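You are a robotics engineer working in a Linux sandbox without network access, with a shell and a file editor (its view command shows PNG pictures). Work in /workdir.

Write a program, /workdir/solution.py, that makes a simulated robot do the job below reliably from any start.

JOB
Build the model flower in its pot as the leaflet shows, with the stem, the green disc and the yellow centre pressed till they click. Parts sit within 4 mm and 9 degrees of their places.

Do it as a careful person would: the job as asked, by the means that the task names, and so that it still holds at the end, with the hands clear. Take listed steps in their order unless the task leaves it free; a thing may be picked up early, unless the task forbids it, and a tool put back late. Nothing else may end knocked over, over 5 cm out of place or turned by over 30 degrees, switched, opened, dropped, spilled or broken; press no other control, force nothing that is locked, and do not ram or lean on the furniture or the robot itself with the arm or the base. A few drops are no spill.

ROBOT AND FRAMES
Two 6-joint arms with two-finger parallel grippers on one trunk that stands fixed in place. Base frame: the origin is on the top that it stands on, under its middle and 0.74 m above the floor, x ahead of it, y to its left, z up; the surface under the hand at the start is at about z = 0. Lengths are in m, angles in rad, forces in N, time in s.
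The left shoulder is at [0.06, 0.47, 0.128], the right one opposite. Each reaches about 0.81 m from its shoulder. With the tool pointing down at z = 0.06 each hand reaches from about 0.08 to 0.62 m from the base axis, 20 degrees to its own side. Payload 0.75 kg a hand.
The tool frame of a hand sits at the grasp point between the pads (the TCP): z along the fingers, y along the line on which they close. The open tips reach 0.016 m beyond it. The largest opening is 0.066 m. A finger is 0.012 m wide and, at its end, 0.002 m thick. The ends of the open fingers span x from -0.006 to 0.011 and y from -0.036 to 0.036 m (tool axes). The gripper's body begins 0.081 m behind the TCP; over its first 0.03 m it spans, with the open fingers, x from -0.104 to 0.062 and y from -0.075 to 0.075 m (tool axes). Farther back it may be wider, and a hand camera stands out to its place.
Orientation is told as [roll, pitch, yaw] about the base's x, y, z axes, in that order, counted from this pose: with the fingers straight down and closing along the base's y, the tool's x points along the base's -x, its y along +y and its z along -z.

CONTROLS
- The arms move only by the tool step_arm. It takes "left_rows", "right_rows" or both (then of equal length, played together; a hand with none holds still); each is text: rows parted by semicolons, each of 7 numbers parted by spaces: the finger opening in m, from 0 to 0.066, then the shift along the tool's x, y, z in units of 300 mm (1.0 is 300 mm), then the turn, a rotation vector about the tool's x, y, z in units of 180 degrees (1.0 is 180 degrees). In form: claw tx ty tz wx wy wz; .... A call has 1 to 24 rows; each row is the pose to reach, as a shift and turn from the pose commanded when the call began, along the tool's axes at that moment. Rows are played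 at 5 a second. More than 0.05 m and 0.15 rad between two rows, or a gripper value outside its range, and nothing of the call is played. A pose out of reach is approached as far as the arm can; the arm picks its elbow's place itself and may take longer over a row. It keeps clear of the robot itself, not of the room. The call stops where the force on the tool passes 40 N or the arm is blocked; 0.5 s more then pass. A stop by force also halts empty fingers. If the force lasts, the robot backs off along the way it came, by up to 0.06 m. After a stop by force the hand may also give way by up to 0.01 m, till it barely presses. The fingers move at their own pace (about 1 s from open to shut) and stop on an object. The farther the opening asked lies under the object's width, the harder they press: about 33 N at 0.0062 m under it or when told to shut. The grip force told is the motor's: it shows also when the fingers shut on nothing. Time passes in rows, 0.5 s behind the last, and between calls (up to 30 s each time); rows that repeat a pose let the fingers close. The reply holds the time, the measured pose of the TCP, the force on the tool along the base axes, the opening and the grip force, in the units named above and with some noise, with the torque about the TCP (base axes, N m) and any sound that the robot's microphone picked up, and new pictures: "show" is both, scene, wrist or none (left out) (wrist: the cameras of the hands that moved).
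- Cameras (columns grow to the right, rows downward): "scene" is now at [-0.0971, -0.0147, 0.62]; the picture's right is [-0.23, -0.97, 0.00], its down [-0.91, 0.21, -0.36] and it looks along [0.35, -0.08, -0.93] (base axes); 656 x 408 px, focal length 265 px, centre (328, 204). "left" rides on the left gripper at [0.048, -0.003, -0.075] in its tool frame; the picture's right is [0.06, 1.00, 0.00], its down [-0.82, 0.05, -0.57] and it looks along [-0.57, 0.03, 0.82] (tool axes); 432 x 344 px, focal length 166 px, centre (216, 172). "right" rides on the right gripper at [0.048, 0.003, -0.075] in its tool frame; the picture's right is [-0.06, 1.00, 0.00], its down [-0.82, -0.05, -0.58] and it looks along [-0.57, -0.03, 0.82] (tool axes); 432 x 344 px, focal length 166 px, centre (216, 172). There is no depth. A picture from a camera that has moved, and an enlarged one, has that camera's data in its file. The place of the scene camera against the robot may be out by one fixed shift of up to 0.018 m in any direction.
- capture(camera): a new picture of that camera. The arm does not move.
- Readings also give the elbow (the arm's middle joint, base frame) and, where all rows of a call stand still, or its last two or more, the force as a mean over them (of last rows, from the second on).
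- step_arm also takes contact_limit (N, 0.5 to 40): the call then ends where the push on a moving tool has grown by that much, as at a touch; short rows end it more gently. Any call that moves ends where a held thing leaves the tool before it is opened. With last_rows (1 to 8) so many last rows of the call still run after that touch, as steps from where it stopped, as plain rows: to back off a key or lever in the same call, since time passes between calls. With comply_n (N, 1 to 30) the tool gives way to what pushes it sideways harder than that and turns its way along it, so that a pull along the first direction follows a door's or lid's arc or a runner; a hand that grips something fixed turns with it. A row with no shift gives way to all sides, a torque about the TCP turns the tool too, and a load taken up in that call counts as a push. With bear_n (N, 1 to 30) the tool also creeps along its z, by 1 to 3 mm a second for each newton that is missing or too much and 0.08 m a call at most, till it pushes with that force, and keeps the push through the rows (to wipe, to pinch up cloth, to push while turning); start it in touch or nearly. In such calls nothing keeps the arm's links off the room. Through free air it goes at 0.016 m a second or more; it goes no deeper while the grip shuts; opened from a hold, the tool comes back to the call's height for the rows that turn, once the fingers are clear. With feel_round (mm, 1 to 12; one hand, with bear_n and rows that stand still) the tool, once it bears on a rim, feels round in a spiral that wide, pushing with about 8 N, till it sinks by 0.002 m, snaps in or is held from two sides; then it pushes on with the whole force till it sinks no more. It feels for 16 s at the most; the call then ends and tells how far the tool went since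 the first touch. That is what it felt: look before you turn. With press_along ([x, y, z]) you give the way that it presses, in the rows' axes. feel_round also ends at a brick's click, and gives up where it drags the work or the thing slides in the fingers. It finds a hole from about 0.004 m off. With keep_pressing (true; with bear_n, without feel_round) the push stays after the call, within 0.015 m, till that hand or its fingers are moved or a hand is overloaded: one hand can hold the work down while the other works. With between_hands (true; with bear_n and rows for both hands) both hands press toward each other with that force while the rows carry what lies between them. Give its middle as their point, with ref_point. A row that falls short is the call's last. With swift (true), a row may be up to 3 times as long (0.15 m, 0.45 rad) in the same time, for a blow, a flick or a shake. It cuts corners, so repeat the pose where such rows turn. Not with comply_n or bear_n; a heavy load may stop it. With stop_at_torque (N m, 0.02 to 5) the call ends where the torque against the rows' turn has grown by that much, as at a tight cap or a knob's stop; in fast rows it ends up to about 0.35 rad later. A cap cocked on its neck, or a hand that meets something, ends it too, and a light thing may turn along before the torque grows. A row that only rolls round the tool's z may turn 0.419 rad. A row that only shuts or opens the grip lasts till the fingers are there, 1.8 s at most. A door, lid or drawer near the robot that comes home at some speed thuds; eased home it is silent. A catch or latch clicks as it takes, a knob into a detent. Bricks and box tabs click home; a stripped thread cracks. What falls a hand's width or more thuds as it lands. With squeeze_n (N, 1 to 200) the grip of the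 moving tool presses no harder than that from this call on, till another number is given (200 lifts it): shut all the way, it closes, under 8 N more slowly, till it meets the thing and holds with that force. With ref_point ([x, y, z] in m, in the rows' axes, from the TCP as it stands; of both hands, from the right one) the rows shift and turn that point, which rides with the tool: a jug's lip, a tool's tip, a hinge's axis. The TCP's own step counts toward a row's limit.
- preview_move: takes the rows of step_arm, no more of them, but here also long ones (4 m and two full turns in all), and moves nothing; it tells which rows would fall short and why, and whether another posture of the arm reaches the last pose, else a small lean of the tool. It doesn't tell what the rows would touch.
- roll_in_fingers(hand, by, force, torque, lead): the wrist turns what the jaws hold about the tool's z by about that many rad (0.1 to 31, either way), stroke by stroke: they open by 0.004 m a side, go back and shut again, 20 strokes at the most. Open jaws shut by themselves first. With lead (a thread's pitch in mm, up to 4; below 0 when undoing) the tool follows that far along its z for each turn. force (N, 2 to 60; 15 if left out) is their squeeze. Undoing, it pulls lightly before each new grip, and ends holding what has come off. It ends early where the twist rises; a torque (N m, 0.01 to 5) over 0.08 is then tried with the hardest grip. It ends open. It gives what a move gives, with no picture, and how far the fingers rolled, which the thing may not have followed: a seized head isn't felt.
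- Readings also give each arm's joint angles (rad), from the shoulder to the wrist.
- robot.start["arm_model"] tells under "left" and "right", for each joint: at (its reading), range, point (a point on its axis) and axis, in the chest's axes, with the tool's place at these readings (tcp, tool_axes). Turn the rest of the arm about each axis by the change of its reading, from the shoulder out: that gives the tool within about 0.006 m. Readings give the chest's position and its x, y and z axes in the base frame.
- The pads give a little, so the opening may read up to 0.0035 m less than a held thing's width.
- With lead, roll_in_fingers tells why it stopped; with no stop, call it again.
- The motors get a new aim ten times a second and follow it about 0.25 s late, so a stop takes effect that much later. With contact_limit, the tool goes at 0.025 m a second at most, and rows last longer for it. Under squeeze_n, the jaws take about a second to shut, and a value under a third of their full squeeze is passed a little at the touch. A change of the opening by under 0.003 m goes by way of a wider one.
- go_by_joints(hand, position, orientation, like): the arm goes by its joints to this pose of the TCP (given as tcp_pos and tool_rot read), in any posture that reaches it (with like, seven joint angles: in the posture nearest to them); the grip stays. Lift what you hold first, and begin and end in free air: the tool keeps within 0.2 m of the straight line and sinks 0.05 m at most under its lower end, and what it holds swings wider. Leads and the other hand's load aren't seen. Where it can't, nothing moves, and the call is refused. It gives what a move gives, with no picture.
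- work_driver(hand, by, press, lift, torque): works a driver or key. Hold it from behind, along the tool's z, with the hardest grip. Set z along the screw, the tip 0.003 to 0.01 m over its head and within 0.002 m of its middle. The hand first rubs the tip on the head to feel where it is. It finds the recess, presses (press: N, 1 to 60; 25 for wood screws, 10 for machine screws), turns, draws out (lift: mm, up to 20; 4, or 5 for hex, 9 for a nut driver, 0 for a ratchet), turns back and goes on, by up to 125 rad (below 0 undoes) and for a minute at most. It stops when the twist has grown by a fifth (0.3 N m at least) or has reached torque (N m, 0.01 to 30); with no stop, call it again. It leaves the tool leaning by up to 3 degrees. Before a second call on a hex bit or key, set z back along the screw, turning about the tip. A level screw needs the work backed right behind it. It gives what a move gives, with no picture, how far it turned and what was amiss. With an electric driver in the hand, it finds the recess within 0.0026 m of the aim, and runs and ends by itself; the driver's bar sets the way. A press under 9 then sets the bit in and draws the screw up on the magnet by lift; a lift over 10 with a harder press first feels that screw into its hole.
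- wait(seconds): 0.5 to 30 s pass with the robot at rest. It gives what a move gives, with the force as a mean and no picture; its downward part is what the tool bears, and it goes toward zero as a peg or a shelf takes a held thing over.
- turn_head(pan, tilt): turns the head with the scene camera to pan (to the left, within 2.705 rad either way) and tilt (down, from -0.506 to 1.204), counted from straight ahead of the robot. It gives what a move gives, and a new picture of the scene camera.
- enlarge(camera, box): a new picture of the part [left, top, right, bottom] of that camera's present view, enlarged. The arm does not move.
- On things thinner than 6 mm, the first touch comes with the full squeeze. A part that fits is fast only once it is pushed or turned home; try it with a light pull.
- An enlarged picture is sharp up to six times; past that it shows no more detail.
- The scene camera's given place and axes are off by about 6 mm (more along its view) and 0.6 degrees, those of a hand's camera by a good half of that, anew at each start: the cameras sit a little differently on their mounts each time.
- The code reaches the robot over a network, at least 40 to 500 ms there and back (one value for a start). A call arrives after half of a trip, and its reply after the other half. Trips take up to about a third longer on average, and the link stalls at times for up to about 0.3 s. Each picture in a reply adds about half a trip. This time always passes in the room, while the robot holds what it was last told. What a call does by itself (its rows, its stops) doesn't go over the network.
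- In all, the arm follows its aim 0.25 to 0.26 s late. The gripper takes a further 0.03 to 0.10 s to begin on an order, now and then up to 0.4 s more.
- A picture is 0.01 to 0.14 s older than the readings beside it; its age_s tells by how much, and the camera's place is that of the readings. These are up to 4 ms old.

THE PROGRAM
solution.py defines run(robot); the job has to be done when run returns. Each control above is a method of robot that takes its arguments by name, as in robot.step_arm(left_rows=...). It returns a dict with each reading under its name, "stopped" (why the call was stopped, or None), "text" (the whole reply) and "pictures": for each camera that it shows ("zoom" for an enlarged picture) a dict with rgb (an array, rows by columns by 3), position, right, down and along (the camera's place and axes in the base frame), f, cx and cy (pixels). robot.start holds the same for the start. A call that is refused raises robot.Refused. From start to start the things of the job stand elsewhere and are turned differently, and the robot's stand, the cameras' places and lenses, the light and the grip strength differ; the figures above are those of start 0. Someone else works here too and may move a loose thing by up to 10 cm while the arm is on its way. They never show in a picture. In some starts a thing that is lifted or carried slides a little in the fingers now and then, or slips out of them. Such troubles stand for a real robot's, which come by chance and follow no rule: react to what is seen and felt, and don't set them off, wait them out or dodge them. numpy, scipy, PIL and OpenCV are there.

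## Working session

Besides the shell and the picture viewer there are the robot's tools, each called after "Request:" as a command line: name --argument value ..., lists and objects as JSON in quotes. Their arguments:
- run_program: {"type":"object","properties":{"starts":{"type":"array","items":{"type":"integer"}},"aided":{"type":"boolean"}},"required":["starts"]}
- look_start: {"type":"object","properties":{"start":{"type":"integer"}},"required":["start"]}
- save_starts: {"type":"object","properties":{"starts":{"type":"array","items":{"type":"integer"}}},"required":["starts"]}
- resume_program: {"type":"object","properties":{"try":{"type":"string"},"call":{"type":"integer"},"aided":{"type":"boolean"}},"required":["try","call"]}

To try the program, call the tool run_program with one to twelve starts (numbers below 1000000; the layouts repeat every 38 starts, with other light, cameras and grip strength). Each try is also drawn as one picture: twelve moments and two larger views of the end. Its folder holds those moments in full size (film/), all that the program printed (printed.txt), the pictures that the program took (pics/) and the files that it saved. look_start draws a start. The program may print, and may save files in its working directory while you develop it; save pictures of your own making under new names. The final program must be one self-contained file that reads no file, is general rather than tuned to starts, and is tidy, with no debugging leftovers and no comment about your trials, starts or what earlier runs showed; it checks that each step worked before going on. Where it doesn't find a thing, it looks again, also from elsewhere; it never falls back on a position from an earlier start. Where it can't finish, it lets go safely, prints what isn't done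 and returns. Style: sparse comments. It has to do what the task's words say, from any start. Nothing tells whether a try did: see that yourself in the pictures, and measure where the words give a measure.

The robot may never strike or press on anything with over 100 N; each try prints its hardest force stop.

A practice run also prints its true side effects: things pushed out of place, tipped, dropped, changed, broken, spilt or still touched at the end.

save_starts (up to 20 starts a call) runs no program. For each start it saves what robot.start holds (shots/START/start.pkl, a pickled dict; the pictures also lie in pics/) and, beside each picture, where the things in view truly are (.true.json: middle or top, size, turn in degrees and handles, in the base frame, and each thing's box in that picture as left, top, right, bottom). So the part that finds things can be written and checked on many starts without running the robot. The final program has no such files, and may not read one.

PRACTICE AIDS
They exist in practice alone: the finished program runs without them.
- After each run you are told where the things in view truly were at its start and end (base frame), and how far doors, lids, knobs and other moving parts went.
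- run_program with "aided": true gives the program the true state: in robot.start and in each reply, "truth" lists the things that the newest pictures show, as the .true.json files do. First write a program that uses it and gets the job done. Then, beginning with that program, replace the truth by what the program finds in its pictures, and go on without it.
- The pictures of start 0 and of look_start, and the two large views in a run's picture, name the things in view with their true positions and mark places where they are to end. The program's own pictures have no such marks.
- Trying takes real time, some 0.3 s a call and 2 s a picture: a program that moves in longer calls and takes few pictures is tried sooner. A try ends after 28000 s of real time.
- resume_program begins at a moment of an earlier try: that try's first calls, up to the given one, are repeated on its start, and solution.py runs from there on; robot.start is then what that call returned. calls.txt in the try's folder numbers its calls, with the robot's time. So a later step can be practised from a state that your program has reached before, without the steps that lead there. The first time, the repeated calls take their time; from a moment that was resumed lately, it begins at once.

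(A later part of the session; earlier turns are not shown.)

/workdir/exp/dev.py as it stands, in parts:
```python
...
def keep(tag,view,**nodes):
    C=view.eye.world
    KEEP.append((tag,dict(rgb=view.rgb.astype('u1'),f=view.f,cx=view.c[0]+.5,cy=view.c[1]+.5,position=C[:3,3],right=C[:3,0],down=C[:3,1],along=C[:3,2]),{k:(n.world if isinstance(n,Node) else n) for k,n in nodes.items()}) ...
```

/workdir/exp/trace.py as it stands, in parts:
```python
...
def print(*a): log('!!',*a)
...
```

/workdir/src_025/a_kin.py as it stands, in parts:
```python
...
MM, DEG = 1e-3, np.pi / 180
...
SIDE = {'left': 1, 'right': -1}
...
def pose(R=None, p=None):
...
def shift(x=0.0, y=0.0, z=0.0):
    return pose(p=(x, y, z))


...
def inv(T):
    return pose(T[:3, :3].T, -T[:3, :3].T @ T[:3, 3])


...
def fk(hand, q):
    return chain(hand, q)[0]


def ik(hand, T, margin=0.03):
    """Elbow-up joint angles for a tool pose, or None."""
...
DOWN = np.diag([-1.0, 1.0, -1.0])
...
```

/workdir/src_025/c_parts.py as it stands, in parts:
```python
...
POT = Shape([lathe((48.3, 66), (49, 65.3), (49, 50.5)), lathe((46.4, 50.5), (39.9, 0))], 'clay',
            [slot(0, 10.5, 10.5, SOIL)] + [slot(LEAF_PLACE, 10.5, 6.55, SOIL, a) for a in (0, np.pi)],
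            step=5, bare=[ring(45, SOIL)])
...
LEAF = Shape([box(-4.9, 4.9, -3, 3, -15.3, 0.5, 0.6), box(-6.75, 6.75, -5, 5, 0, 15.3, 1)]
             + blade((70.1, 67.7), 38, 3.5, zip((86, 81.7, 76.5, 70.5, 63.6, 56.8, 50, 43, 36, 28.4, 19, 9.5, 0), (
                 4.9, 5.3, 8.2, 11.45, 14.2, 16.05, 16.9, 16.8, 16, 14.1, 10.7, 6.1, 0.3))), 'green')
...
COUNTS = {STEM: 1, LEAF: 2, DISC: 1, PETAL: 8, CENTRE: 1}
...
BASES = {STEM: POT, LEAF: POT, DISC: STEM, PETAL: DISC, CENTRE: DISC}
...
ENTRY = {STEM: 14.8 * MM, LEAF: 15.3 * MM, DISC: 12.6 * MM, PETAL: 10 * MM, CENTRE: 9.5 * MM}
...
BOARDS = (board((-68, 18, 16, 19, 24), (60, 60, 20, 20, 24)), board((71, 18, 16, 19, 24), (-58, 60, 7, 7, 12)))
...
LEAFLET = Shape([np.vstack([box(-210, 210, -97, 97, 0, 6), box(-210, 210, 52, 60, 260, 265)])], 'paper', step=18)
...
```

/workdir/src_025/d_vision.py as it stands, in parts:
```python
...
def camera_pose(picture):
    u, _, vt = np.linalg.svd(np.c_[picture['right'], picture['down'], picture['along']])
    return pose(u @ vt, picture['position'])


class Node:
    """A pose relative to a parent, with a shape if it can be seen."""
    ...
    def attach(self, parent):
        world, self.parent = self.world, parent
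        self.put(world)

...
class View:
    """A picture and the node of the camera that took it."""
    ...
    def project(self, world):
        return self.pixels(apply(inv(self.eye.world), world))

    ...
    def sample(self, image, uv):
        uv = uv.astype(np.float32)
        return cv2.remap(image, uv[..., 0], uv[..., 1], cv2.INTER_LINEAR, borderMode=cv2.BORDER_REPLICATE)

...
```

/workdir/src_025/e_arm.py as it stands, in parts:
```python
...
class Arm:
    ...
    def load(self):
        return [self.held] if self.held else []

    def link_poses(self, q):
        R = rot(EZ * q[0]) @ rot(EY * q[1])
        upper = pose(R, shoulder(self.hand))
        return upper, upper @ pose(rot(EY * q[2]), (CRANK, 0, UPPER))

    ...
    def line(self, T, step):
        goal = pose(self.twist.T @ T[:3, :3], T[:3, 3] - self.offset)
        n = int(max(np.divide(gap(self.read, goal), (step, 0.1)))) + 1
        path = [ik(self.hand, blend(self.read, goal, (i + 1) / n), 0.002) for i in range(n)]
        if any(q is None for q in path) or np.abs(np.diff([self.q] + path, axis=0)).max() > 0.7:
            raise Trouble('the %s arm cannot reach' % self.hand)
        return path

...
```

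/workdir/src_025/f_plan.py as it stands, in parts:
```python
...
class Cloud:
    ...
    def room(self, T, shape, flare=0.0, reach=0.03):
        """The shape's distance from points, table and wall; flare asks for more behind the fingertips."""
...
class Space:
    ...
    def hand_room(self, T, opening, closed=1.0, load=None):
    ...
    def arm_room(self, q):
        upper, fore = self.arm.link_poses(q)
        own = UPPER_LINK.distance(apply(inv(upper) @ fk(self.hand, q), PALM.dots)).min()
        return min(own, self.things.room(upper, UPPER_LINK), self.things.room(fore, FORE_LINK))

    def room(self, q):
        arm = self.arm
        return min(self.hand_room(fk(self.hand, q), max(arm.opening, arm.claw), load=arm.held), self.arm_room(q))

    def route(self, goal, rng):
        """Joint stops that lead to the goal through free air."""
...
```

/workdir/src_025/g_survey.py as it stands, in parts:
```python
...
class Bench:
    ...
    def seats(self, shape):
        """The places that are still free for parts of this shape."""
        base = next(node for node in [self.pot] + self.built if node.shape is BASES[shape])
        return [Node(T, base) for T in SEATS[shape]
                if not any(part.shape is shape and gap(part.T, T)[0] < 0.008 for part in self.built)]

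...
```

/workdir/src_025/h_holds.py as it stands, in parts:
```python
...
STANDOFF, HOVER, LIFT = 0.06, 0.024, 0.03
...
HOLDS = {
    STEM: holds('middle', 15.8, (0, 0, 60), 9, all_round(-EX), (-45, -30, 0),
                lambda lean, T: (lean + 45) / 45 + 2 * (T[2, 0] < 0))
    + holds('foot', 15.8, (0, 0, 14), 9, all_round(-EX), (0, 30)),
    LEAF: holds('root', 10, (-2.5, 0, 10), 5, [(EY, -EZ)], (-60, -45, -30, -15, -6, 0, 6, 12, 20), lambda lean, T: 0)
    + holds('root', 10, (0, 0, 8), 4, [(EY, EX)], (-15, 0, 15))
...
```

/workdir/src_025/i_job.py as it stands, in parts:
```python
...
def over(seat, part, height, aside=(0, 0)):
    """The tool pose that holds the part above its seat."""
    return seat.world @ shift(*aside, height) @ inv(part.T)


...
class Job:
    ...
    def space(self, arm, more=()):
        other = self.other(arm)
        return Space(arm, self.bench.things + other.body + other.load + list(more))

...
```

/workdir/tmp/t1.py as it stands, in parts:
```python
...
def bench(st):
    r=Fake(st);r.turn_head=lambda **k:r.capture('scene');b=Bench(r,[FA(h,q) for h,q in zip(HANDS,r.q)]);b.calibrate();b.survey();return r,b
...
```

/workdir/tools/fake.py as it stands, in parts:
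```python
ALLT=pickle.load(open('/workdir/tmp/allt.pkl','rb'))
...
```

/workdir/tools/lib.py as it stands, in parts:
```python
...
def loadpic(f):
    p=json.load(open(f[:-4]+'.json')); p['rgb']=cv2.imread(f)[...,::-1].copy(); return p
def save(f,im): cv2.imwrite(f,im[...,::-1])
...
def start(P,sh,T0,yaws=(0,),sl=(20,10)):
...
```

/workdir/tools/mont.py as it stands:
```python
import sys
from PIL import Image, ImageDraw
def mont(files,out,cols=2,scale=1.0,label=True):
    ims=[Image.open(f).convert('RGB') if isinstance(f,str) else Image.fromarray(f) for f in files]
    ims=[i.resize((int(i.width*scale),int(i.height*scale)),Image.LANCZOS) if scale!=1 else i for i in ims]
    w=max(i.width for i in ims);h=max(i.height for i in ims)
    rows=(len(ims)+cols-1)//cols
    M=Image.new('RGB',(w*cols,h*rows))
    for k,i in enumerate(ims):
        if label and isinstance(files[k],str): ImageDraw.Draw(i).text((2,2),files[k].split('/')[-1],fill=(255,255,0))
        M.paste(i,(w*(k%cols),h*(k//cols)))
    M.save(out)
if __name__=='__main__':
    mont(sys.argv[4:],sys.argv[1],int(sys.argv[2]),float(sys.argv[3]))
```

```bash
cd /workdir; rm -f tmp/a.png; python3 tools/mont.py tmp/a.png 2 1 runs/025_start11/o027.jpg runs/025_start2/o051.jpg; python3 tools/lg.py 025 4 | cut -c1-600 | sed -n '2,3p'; grep -a 'stopped' runs/025_start4/log.txt | head -5 | cut -c1-250;  python3 tools/lg.py 025 4 990 1100| cut -c1-400
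```

```text
18 #1 b0 l13 pot(600,148;55) pin#2 stem(238,164,23;-0,-0,-90).90 <pick l:middle/16:45+ ins l:middle/16:45+> aim#7(-0.4,0.3,0.1).86 g14.0 <ins l:middle/16:45+> STOPl40 !! the left arm stopped in row 19 (left hand): the force on the tool passed its limit at 40 N (the readings ar 
75 #9 b0 l12 pot(208,19;89) <ins l:middle/16:45+> w#11(4.4,-2.7,33.1) w#12(0.1,0.3,16.7) pe5(1.5,-0.1,8.0) w#13(-0.1,0.8,5.0) heard: snap pe9(0.2,-0.6,-3.4) sits#14(-0.2,-0.1,-2.6;0,-0,1)T 
   69    >> stopped in row 19 (left hand): the force on the tool passed its limit at 40 N (the readings are from after the stop); the commanded pose is now the measured one
   70 !! Setback: the left arm stopped in row 19 (left hand): the force on the tool passed its limit at 40 N (the readings are from after the stop); the commanded pose is now the measured one.
 1019    >> stopped in row 5 (right hand): the force on the tool passed its limit at 47 N (the readings are from after the stop); the commanded pose is now the measured one
 1082    >> stopped in row 10 (left hand): the force on the tool passed its limit at 54 N (the readings are from after the stop); the commanded pose is now the measured one
 1090    >> stopped in row 10 (left hand): the force on the tool passed its limit at 57 N (the readings are from after the stop); the commanded pose is now the measured one
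pe5(-0.6,0.3,3.8) w#174(-0.1,0,3.4)? pe2(0.7,-0.4,3.1) w#175(0,-0.1,3.2)? sits#176(1.0,0.1,1.4;-1,8,-0)T 
1013 #177 b11 l2 pot(210,19;89) STOPr47 pin#178 petal(450,-183,10;2,16,-66).00 !! the petal is not where it was. 
1024 #179 b11 l2 pot(210,19;89) pin#180 petal(121,-79,10;0,19,-12).90 <pick l:r9:-40+ rest l:r9:10- ins l:r9:10-> aim#184(-0.5,-0.1,0.4).92 g8.8 load#185(3,-0,-1;0,0,-0).84 <rest l:r9:10- ins l:r9:10-> load#186(3,0,-1;1,-0,-0).84 
1078 #187 b11 l2 pot(210,19;89) STOPl54 !! the petal is not where it was. 
1085 #188 b11 l2 pot(210,19;89) STOPl57 !! the petal is not where it was. 
1094 #189 b11 l2 pot(209,19;89) STOPl102
```

View /workdir/tmp/a.png

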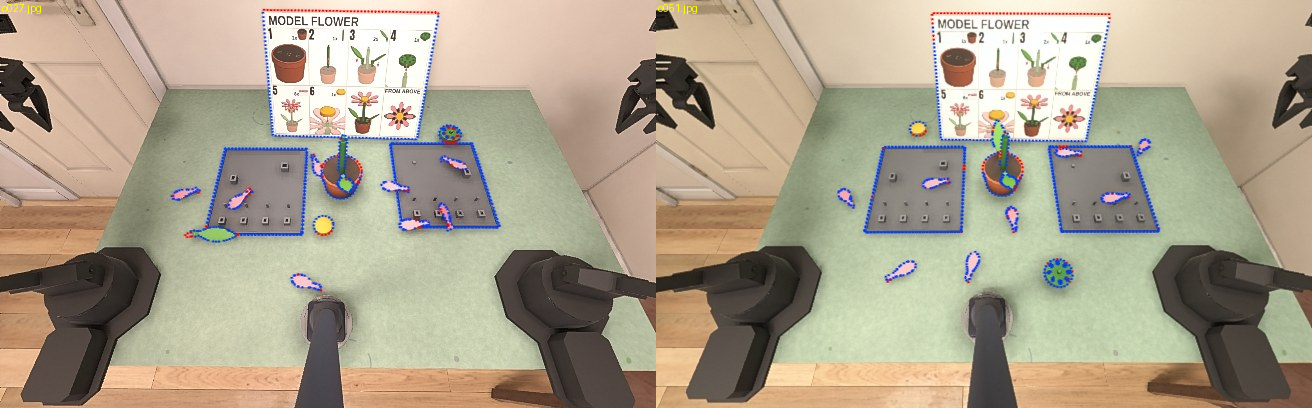

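```bash
cd /workdir; rm -f tmp/a.png; ls runs/025_start4/film | head -20; python3 tools/mont.py tmp/a.png 2 1 runs/025_start4/o001.jpg runs/025_start4/o187.jpg; python3 - <<'E'
exec(open('tools/lib.py').read());exec(open('tools/fake.py').read())
names=collections.Counter(o['name'] for st in ALLT for o in ALLT[st]) if isinstance(ALLT,dict) else collections.Counter(o['name'] for T in ALLT for o in T)
print(names)
for st in range(38):
    print(st,[(o['name'][:14],o.get('centre')) for o in ALLT[st] if any(k in o['name'] for k in ('leaflet','switch','stem parts')) or not any(k in o['name'] for k in ('pot','petal','leaf','stem','disc','centre','board'))])
K=pickle.load(open('runs/025_start4/keep.pkl','rb'))
for n,L in K:
    if n in (1,177,187): print(n,[(k,i,(T[:3,3]*1e3).round().tolist()) for k,i,T in L if k=='l' and n>1 or i<2])
E
```

```text
00_0s.png
01_70s.png
02_190s.png
03_327s.png
04_523s.png
05_662s.png
06_937s.png
07_1085s.png
08_1119s.png
09_1144s.png
10_1178s.png
11_1195s.png
Counter({'model petal': 304, 'model leaf': 76, 'weighted flower pot': 38, 'model stem': 38, 'slotted blossom disc': 38, 'yellow flower centre': 38, 'stem parts board': 34, 'blossom parts board': 30, 'model flower leaflet': 11, 'door lever': 1})
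0 [('stem parts boa', [0.33, 0.275, 0.012])]
1 [('stem parts boa', [0.334, 0.162, 0.012])]
2 [('stem parts boa', [0.33, 0.175, 0.012])]
3 [('stem parts boa', [0.33, 0.175, 0.012]), ('model flower l', [0.609, -0.023, 0.133])]
4 [('model flower l', [0.449, -0.031, 0.133]), ('stem parts boa', [0.18, 0.225, 0.012])]
5 [('stem parts boa', [0.32, 0.264, 0.012])]
6 [('model flower l', [0.501, 0.067, 0.133])]
7 [('stem parts boa', [0.29, 0.166, 0.012])]
8 [('stem parts boa', [0.33, 0.275, 0.012])]
9 [('stem parts boa', [0.283, 0.219, 0.012]), ('model flower l', [0.542, 0.013, 0.133])]
10 [('stem parts boa', [0.33, 0.275, 0.012])]
11 [('stem parts boa', [0.33, 0.175, 0.012])]
12 [('stem parts boa', [0.33, 0.175, 0.012])]
13 [('stem parts boa', [0.33, 0.275, 0.012])]
14 [('stem parts boa', [0.28, 0.225, 0.012]), ('model flower l', [0.555, -0.049, 0.133])]
15 [('stem parts boa', [0.33, 0.175, 0.012])]
16 [('stem parts boa', [0.33, 0.175, 0.012])]
17 [('stem parts boa', [0.33, 0.175, 0.012])]
18 [('door lever', [0.722, 0.712, 0.281])]
19 [('stem parts boa', [0.266, 0.24, 0.012])]
20 [('stem parts boa', [0.33, 0.175, 0.012])]
21 [('model flower l', [0.504, -0.046, 0.133]), ('stem parts boa', [0.23, 0.175, 0.012])]
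22 [('model flower l', [0.542, 0.029, 0.133])]
23 [('stem parts boa', [0.349, 0.266, 0.012])]
24 [('stem parts boa', [0.33, 0.275, 0.012])]
25 [('stem parts boa', [0.28, 0.225, 0.012])]
26 [('stem parts boa', [0.315, 0.258, 0.012])]
27 [('stem parts boa', [0.344, 0.169, 0.012])]
28 [('stem parts boa', [0.33, 0.175, 0.012])]
29 [('stem parts boa', [0.323, 0.16, 0.012])]
30 [('stem parts boa', [0.28, 0.225, 0.012]), ('model flower l', [0.555, -0.016, 0.133])]
31 [('stem parts boa', [0.316, 0.163, 0.012])]
32 [('stem parts boa', [0.33, 0.175, 0.012])]
33 [('model flower l', [0.577, -0.105, 0.133]), ('stem parts boa', [0.33, 0.175, 0.012])]
34 [('stem parts boa', [0.33, 0.175, 0.012])]
35 [('model flower l', [0.545, -0.048, 0.133])]
36 [('stem parts boa', [0.33, 0.275, 0.012])]
37 [('stem parts boa', [0.28, 0.225, 0.012]), ('model flower l', [0.541, 0.0, 0.133])]
1 [('f', 0, [600.0, 148.0, -0.0]), ('f', 1, [556.0, -133.0, -0.0])]
177 [('f', 0, [209.0, 19.0, -0.0]), ('f', 1, [472.0, -28.0, -0.0]), ('l', 7, [450.0, -183.0, 11.0]), ('l', 8, [93.0, 63.0, 0.0])]
187 [('f', 0, [209.0, 19.0, -0.0]), ('f', 1, [472.0, -28.0, -0.0]), ('l', 8, [93.0, 63.0, 0.0]), ('l', 7, [477.0, 352.0, 11.0])]
```

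View /workdir/tmp/a.png

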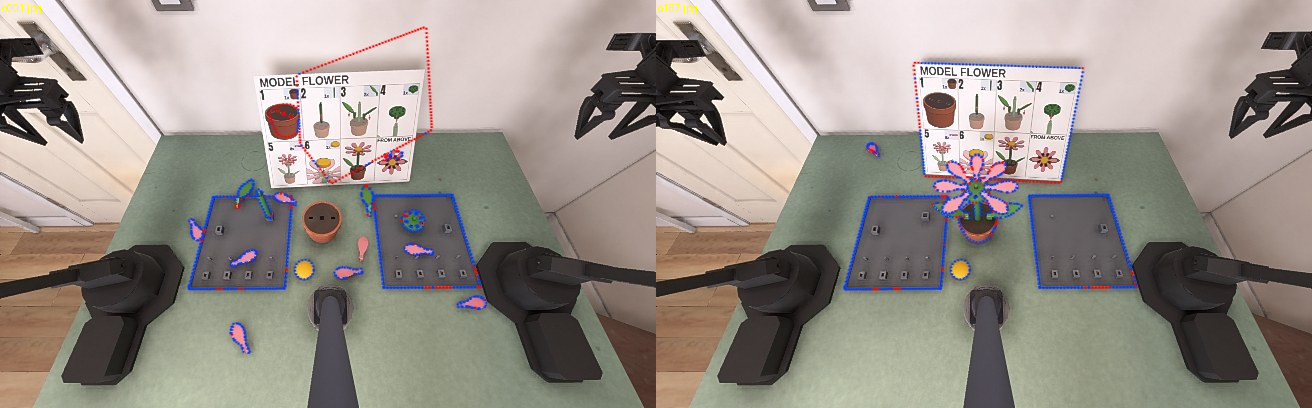

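```bash
cd /workdir; ls runs/025_start4/pics | head -12; ls runs/025_start4/pics | wc -l; du -sh runs; df -h . | tail -1; cat > tmp/w1.py <<'E'
exec(open('tools/lib.py').read())
A=[]
for st in (4,2,0):
    f=sorted(glob.glob('runs/025_start%d/pics/*scene.png'%st))
    p=loadpic([x for x in f][2]);v=View(p,Node(camera_pose(p)))
    for z in (-0.74,):
        x,y=np.mgrid[1.0:-0.4:-.004,0:-1.4:-.004]
        im=v.sample(v.rgb,v.project(np.stack([x,y,0*x+z],-1))).astype('u1').copy()
        for k in range(0,350,25): cv2.line(im,(k,0),(k,350),(0,0,255) if k%125==0 else (0,255,255),1)
        A.append(im)
save('tmp/a.png',np.hstack(A))
E
rm -f tmp/a.png; python3 tmp/w1.py
```

```text
000_left.json
000_left.png
000_right.json
000_right.png
000_scene.json
000_scene.png
001_scene.json
001_scene.png
006_left.json
006_left.png
008_left.json
008_left.png
968
2.5G	runs
/dev/vda        252G  4.0G   78G   5% /
```

View /workdir/tmp/a.png

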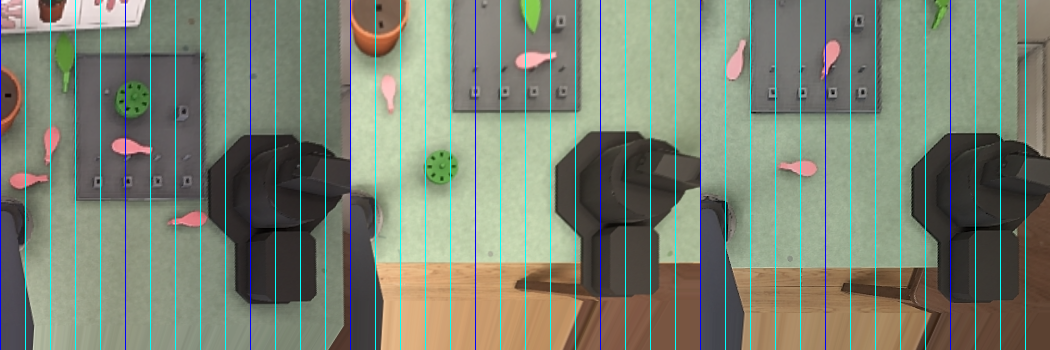

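```bash
cd /workdir; python3 tools/lg.py 025 10 2150 2560| cut -c1-600; python3 tools/lg.py 025 10 100 500| cut -c1-330
```

```text
pin#257 petal(242,113,10;0,18,-117).86 <pick l:r9:28- ins l:r9:28-> aim#261(-0.2,0.5,1.2).85 g8.6 <ins l:r9:27-> w#264(2.2,3.6,32.7) w#265(-1.7,-0.4,13.5) w#266(0,0.1,12.8) pe5(0.5,0.7,5.0) w#267(0.7,0.8,5.5) pe2(0.2,1.1,5.5) w#268(0,0.7,4.9) sits#269(2.2,0,3.7;6,8,1)F PRESS petal aim#270(-25.0,-6.1,-26.4).71/0.66 pu5(0.3,-0.4,-1.5) 
2263 #271 b12 l1 pot(405,36;37) pin#272 centre(105,282,0;0,0,-1).96 <pick l:rim/46:25+ ins l:rim/46:25+> aim#275(0.5,0.1,-0.3).97 g44.1 <ins l:rim/46:25+> load#277(-1,-0,-4;-0,-4,-1).93 w#278(-0.4,-1.7,31.6) w#279(-0.7,0.3,11.9) heard: snap pe5(-1.1,-1.2,1.1) w#280(-0.1,-0.9,0.9) pe2(0.7,-0.9,1.0) sits#281(-0.1,-0.9,1.2;-0,0,-0)T 
2353 #282 b12 l0 pot(407,36;37) SEARCH centre !! cannot find a centre. 
2444 #283 b3 l0 pot(407,36;37) SEARCH disc !! cannot find a disc. 
2535 #284 b2 l0 pot(406,36;38) SEARCH leaf pin#285 leaf(514,38,85;170,-32,175).26 !! the leaf is not where it was.
w#12(0,0.4,17.3)? pe5(0.1,-0.8,6.1) w#13(0.3,-0.6,3.9)? heard: snap pe9(0,-1.2,-2.7) sits#14(0.2,-0.6,0.5;-0,-0,-4)T 
135 #15 b1 l12 pot(405,34;38) pin#16 leaf(328,451,14;-1,50,-6).91 <pick l:b34:-68+ ins l:b34:-68+> aim#19(-0.3,0.3,1.0).88 g32.9 <ins l:b34:-67+> !! no free way for the left arm. 
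178 #21 b1 l11 pot(405,34;38) <ins l:b34:-67+> !! no free way for the left arm. ASIDE 
212 #23 b1 l12 pot(405,34;38) pin#24 leaf(254,113,13;1,49,-168).89 <pick l:b34:-68- ins l:b34:-68-> aim#27(-1.1,0.1,0.2).90 g32.6 <ins l:b34:-68-> !! no free way for the left arm. 
258 #29 b1 l11 pot(405,34;38) <ins l:b34:-68-> !! no free way for the left arm. 
269 #30 b1 l11 pot(405,34;38) <rest r:b34:7- ins r:b34:7-> 
298 #32 b1 l12 pot(405,34;38) pin#33 leaf(115,141,14;0,50,-46).87 <pick r:b34:7- ins r:b34:7-> aim#37(1.1,0.7,-0.1).86 g33.0 <ins r:b34:7-> w#40(1.5,0.8,42.3) w#41(-0.4,-0.6,17.5) pe5(0.3,0.1,7.6) w#42(0,-0.4,7.8) pe2(0.9,-1.1,1.5) w#43(-0.1,-0.4,2.2) sits#44(0.6,-0.5,0.9;-1,3,-1)T 
394 #45 b2 l11 pot(405,34;37) pin#46 leaf(165,-327,15;1,51,89).81 <pick r:b34:-53+ aside r:b34:-53+> aim#50(0.8,0.5,0.5).86 g32.8 <ins r:b34:-53+> !! no free way for the right arm. 
458 #52 b2 l10 pot(405,34;37) <ins r:b34:-53+> !! no free way for the right arm. ASIDE 
488 #54 b2 l11 pot(405,34;38)
```

```bash
cd /workdir; rm -f tmp/a.png; cat > tmp/m2.py <<'E'
import cv2,sys,numpy as np
# m2.py run start n... : stack overlays vertically (3-wide) or two surveys a row
ims=[cv2.imread('runs/%s_start%s/o%03d.jpg'%(sys.argv[1],a.split(':')[0],int(a.split(':')[1]))) for a in sys.argv[2:]]
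rows=[];cur=[]
for im in ims:
    if sum(c.shape[1] for c in cur)+im.shape[1]>1312: rows.append(cur);cur=[]
    cur.append(im)
rows.append(cur);out=[]
for r in rows:
    h=max(c.shape[0] for c in r);r=np.hstack([np.pad(c,((0,h-c.shape[0]),(0,0),(0,0))) for c in r]);out.append(r)
w=max(r.shape[1] for r in out)
cv2.imwrite('tmp/a.png',np.vstack([np.pad(r,((0,0),(0,w-r.shape[1]),(0,0))) for r in out]))
E
python3 tmp/m2.py 025 10:281 10:282 10:283
```

```text
(no output)
```

View /workdir/tmp/a.png

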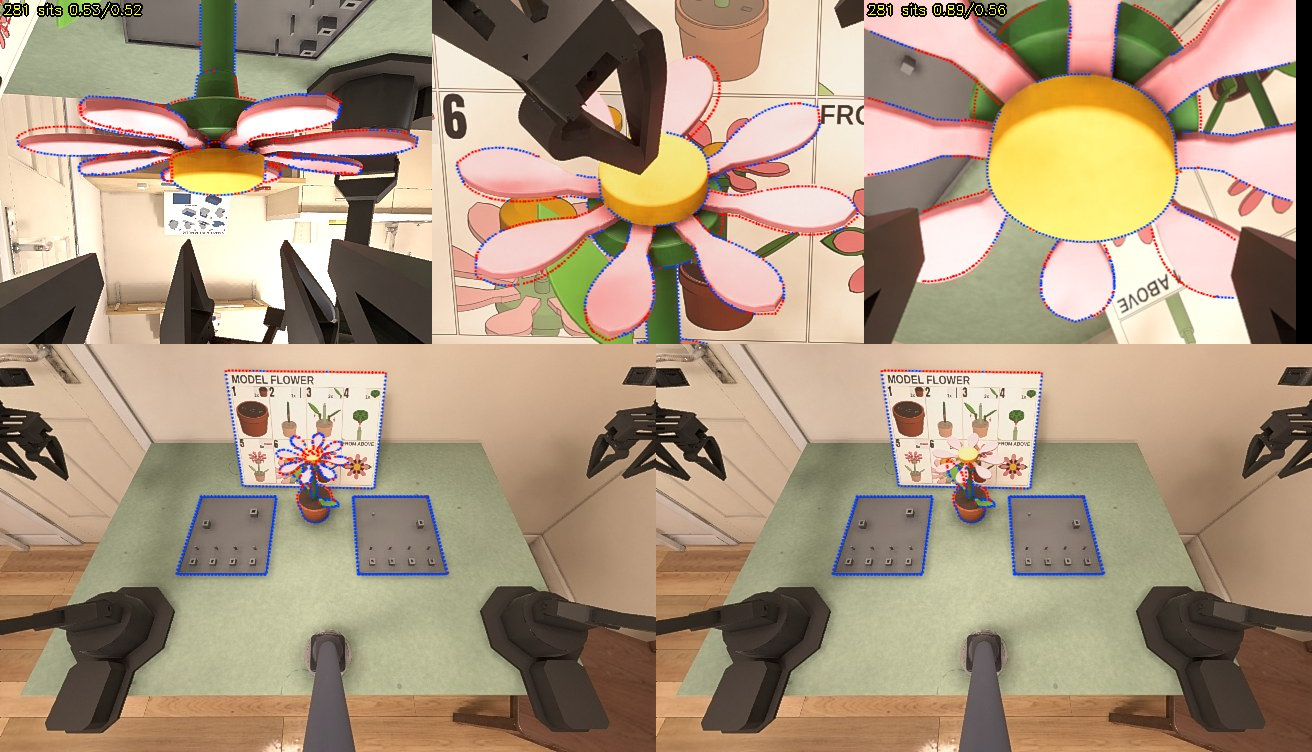

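```bash
cd /workdir; cat > tools/offline.py <<'E'
exec(open('/workdir/tools/lib.py').read())
ALLS=[POT,LEAFLET,*BOARDS,*COUNTS]
class FR:
    Refused=KeyError
    def __init__(s,st=0): s.start=pickle.load(open('/workdir/shots/%d/start.pkl'%(st%38),'rb'))
    def turn_head(s,**k): return s.start
def setq(a,q):
    a.q=q;a.read=fk(a.hand,q);a.tool.T=a.read.copy()
    for l,T in zip(a.links,a.link_poses(q)): l.T=T
    for f,s in zip(a.fingers,(1,-1)): f.T=shift(y=s*a.opening/2)
def job_at(run,st,n):
    j=Job(FR(st));b=j.bench
    L=dict(pickle.load(open('/workdir/runs/%s_start%d/keep.pkl'%(run,st),'rb')))[n]
    for k,i,T in L:
        if k=='f': ([b.pot,b.leaflet]+b.boards)[i].T=T
        else:
            p=Node(T,shape=ALLS[i])
            if k=='b': p.attach(next(x for x in [b.pot]+b.built if x.shape is BASES[p.shape]))
            (b.built if k=='b' else b.loose).append(p)
    for a in j.arms.values(): setq(a,ik(a.hand,pose(DOWN,(0.28,0.52*SIDE[a.hand],0.28))))
    return j
def hs(h): return '%s:%s/%.0f:%.0f%s'%(h.hand[0],h.zone,h.width*1e3,np.arctan2(-h.T[0,2],-h.T[2,2])/DEG if h.zone in('root','blade') else np.arccos(-h.T[2,2])/DEG,'+' if h.T[1,1]>0 else '-')
def grab(j,shape,name):
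    h=next(h for h in HOLDS[shape] if hs(h)==name);a=j.arms[h.hand];a.held=Node(inv(h.T),a.tool,shape);a.hold=h;a.opening=h.width;a.claw=0;return a,h
E
cat > tmp/r1.py <<'E'
exec(open('tools/offline.py').read())
for n,name in ((21,'l:blade/34:-68+'),(29,'l:blade/34:-68-'),(52,'r:blade/34:-53+')):
    j=job_at('025',10,n);a,h=grab(j,LEAF,name);sp=j.space(a)
    for s in j.bench.seats(LEAF):
        T=over(s,a.held,ENTRY[LEAF]+HOVER);q=ik(a.hand,T)
        if q is None: continue
        print(name,q,a.q,'room',sp.room(q),sp.hand_room(T,.034),sp.with_base.room(T@a.held.T,LEAF),sp.arm_room(q))
        print([round(sp.room(r),4) if r is not None else None for up in (.01,.03,.05,.08,.12) for r in [ik(a.hand,shift(z=up)@T)]])
        try: t=time.time();print(len(sp.route(q,j.rng)),time.time()-t)
        except Trouble as e: print(e)
E
python3 tmp/r1.py; for s in 6 8 9; do python3 tools/lg.py 025 $s 100 300| grep -a 'no free' | cut -c1-330; done
```

```text
l:blade/34:-68+ [-1.14   0.9    0.809  1.155  1.723 -1.789] [ 0.223 -0.425  1.815  0.     1.752  0.223] room 0.010713326237071556 0.010813326067198325 0.013003485277295113 0.03
[np.float64(0.0108), np.float64(0.0109), np.float64(0.0128), np.float64(0.0147), None]
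no free way for the left arm
l:blade/34:-68+ [-0.665  0.921  0.769 -1.153  1.753  1.782] [ 0.223 -0.425  1.815  0.     1.752  0.223] room 0.010783136153349046 0.010883135983475813 0.012961294502019882 0.03
[np.float64(0.0108), np.float64(0.0109), np.float64(0.0129), np.float64(0.0147), None]
no free way for the left arm
l:blade/34:-68- [-1.144  0.908  0.813  1.153  1.721  1.34 ] [ 0.223 -0.425  1.815  0.     1.752  0.223] room 0.010713326237071556 0.010813326067198325 0.013003485277295113 0.03
[np.float64(0.0108), np.float64(0.0109), np.float64(0.0121), np.float64(0.0147), None]
no free way for the left arm
l:blade/34:-68- [-0.662  0.929  0.773 -1.15   1.752 -1.347] [ 0.223 -0.425  1.815  0.     1.752  0.223] room 0.010783136153349046 0.010883135983475813 0.012961294502019882 0.03
[np.float64(0.0108), np.float64(0.0109), np.float64(0.012), np.float64(0.0147), None]
no free way for the left arm
r:blade/34:-53+ [ 1.036  0.603  1.196 -0.614  0.542  0.781] [-0.223 -0.425  1.815  0.     1.752 -0.223] room 0.010748220215415584 0.010848220045542346 0.013003485277295113 0.03
[np.float64(0.0109), np.float64(0.0123), np.float64(0.0127), np.float64(0.0145), 0.03]
no free way for the right arm
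110 #15 b1 l12 pot(251,6;86) pin#16 leaf(350,119,13;-1,49,-148).80 <pick l:b34:-68+ ins l:b34:-68+> aim#20(0.4,0.5,-0.2).88 g32.6 <ins l:b34:-67+> !! no free way for the left arm. 
148 #22 b1 l11 pot(251,6;86) <ins l:b34:-67+> !! no free way for the left arm. ASIDE 
206 #26 b1 l12 pot(393,54;166) pin#27 leaf(125,198,14;1,50,91).86 <pick l:b34:-68- ins l:b34:-68-> aim#31(-1.1,-0.1,0.2).94 g32.7 <ins l:b34:-68-> !! no free way for the left arm. ASIDE 
156 #16 b1 l12 pot(348,11;136) pin#17 leaf(258,-346,19;0,53,-29).83 <pick r:b34:-68+ ins r:b34:-68+> aim#20(0.4,0.3,0.9).91 g32.6 <ins r:b34:-68+> !! no free way for the right arm. 
202 #22 b1 l11 pot(348,11;136) <ins r:b34:-68+> !! no free way for the right arm. ASIDE 
```

```bash
cd /workdir; python3 tools/lg.py 025 0 | grep -a -E 'badly|sticks' | cut -c1-520; echo; python3 tools/lg.py 025 1 | grep -a '!!' | cut -c1-900; echo; python3 tools/lg.py 025 8 | grep -a '!!' | cut -c1-420;
```

```text
242 #28 b2 l11 pot(385,51;92) pin#29 leaf(360,-407,13;2,50,-7).87 <pick r:b34:-53+ rest l:b34:-8- ins l:b34:-8-> aim#32(-0.4,0.7,0.2).89 g32.7 <ins r:b34:-54+> load#34(-0,0,0;1,-1,0).01 ASIDE !! the leaf sat badly in the fingers. 
859 #110 b7 l6 pot(386,51;92) pin#111 petal(118,275,11;-0,19,97).91 <pick l:r9:-30- ins l:r9:-30-> aim#116(-0.2,-0.3,1.2).86 g8.8 load#117(-2,-0,3;-1,3,-0).91 <ins l:r9:-33-> load#118(-2,-0,4;0,3,0).79 w#119(0.1,-3.3,36.9)? w#120(-0.7,0.8,11.8)? pe5(-0.4,0,7.3) w#121(0,0.2,7.2)? pe2(0.6,-0.4,7.1) w#122(0.1,-0.2,7.3)? !! the petal sticks. 
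950 #123 b7 l5 pot(386,51;92) <ins l:r9:-32-> load#124(-2,-0,4;-1,4,-1).80 w#125(0.9,-1.6,34.8)? w#126(-0.6,0.2,11.4)? pe5(0.2,-0.1,7.3) w#127(-0.3,0.1,7.3)? pe2(0.7,-0.8,7.3) w#128(-0.1,0.1,7.1)? !! the petal sticks. ASIDE 

220 #27 b2 l11 pot(316,-42;96) pin#28 leaf(220,219,22;9,51,-55).84 <pick l:b34:-53+ ins l:b34:-53+> aim#32(0.2,-0.4,0.1).86 g32.7 <ins l:b34:-52+> load#34(-0,0,0;0,1,-0).00 ASIDE !! the leaf sat badly in the fingers. 
288 #36 b2 l11 pot(316,-42;96) pin#37 leaf(50,199,14;2,50,-33).82 <pick r:b34:-8- ins r:b34:-8-> aim#42(-4.6,-1.0,-3.1).77 g32.5 load#43(-4,1,-3;3,0,-2).81 <ins r:b34:-8-> stopped in row 4 (right hand): the held thing left the tool; the commanded pose is now  !! the right arm stopped in row 4 (right hand): the held thing left the tool; the commanded pose is now the me 
345 #44 b2 l11 pot(316,-42;96) pin#45 leaf(31,187,13;32,45,-17).91 <pick r:b34:-8+ ins r:b34:-8+> aim#49(1.1,1.1,-0.8).93 g32.7 <ins r:b34:-8+> w#52(-0.3,3.0,39.5) w#53(-0.2,-1.6,16.0) w#54(-0.5,0.4,18.2) pe5(1.4,0.3,13.1) pe5(0.8,0.4,11.5) w#55(-3.8,0.5,14.8) pe5(2.7,0.3,11.8) load#56(4,-0,-1;-1,-8,-0).90 w#57(-1.9,0.7,15.4)? w#58(-1.9,0.7,15.4)? !! cannot see the leaf over its place. 
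 !! the leaf sat badly in the fingers. 
508 #66 b2 l11 pot(317,-42;96) pin#67 leaf(150,21,14;0,50,140).90 <pick l:b34:-53+ ins l:b34:-53+> aim#72(-0.7,-0.1,0.7).88 g32.7 <ins l:b34:-53+> load#74(-1,0,0;-0,0,0).00 ASIDE !! the leaf sat badly in the fingers. 
1258 #173 b9 l4 pot(321,-42;95) pin#174 petal(332,343,10;1,18,-170).89 <pick l:r9:-40+ ins l:r9:-40+> aim#177(0.2,-0.2,1.1).90 g8.4 load#178(6,0,2;1,-1,-0).88 <ins l:r9:-41+> load#179(5,0,3;1,2,0).74 w#180(-1.4,-3.0,32.6) w#181(-1.1,-0.6,10.5) w#182(-1.5,-0.2,11.5) w#183(0.1,-0.2,12.9) pe5(-0.2,-0.5,7.6) pe5(0.1,-0.1,7.6) pe5(-0.1,0.2,7.8) w#184(0.1,0.1,12.3) pe5(0.1,0,7.7) pe5(0.3,-0.6,7.5) w#185(-0.5,-0.4,7.6) pe5(0,-0.2,7.8) w#186(0.9,0.1,12.7) pe5(0.5,-0.2,7.9) pe5(1.4,0.6,10.2) pe5(0.4,-1.5,10.2) w#187(-0.5,0.1,12.2) pe5(-0.3,-0.2,7.6) pe5(1.6,0.6,10.0) pe5(0.3,-0.4,7.6) !! the petal would not go in. 
1412 #188 b9 l3 pot(318,-42;95) <ins l:r9:-40+> load#189(7,-0,1;0,-1,0).85 w#190(-2.8,-3.3,34.5) w#191(-0.5,-0.8,11.4) pe5(-0.5,-1.1,7.4) w#192(-0.5,-0.6,7.4) pe2(-0.2,-0.8,7.5) w#193(-0.4,-0.6,7.6) !! the petal sticks. ASIDE load#194(7,-0,1;0,-1,0).90 
1475 #195 b9 l4 pot(319,-42;95) pin#196 petal(157,-24,11;-0,19,-63).86 <pick l:r9:-40- ins l:r9:-40-> aim#200(4.8,-1.1,-3.5).84 g24.5 !! the left hand cannot get at the petal. 
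1952 #263 b13 l0 pot(319,-42;95) !! The flower is built. real 1663 cpu 156

 !! the leaf sat badly in the fingers. 
206 #26 b1 l12 pot(393,54;166) pin#27 leaf(125,198,14;1,50,91).86 <pick l:b34:-68- ins l:b34:-68-> aim#31(-1.1,-0.1,0.2).94 g32.7 <ins l:b34:-68-> !! no free way for the left arm. ASIDE 
1085 #172 b10 l3 pot(394,54;165) pin#173 petal(322,303,17;70,-8,-170).89 <pick l:b3:79- pass r:r9:-50+ ins r:r9:-50+> aim#178(-0.5,-0.1,2.2).78 g3.1 load#179(-1,0,2;-0,-13,-0).73 <pass r:r9:-50+ ins r:r9:-50+> load#180(-1,1,3;1,-14,-3).66 aim#181(-17.8,-12.6,-74.0).23 g24.4 !! the petal is not where it was. 
1139 #182 b10 l2 pot(394,54;165) <pass r:r9:-40- ins r:r9:-40-> load#183(-1,-0,2;-1,-13,1).67 aim#184(16.9,-10.3,-51.5).21 g24.4 !! the petal is not where it was. ASIDE load#185(0,0,-0;-1,-11,1).80 
1614 #254 b13 l0 pot(394,54;165) !! The flower is built. real 1482 cpu 148
```

```bash
cd /workdir; rm -f tmp/a.png; python3 tmp/m2.py 025 0:34 1:42 1:200 0:122 1:58 8:181 8:184 8:180
```

```text
(no output)
```

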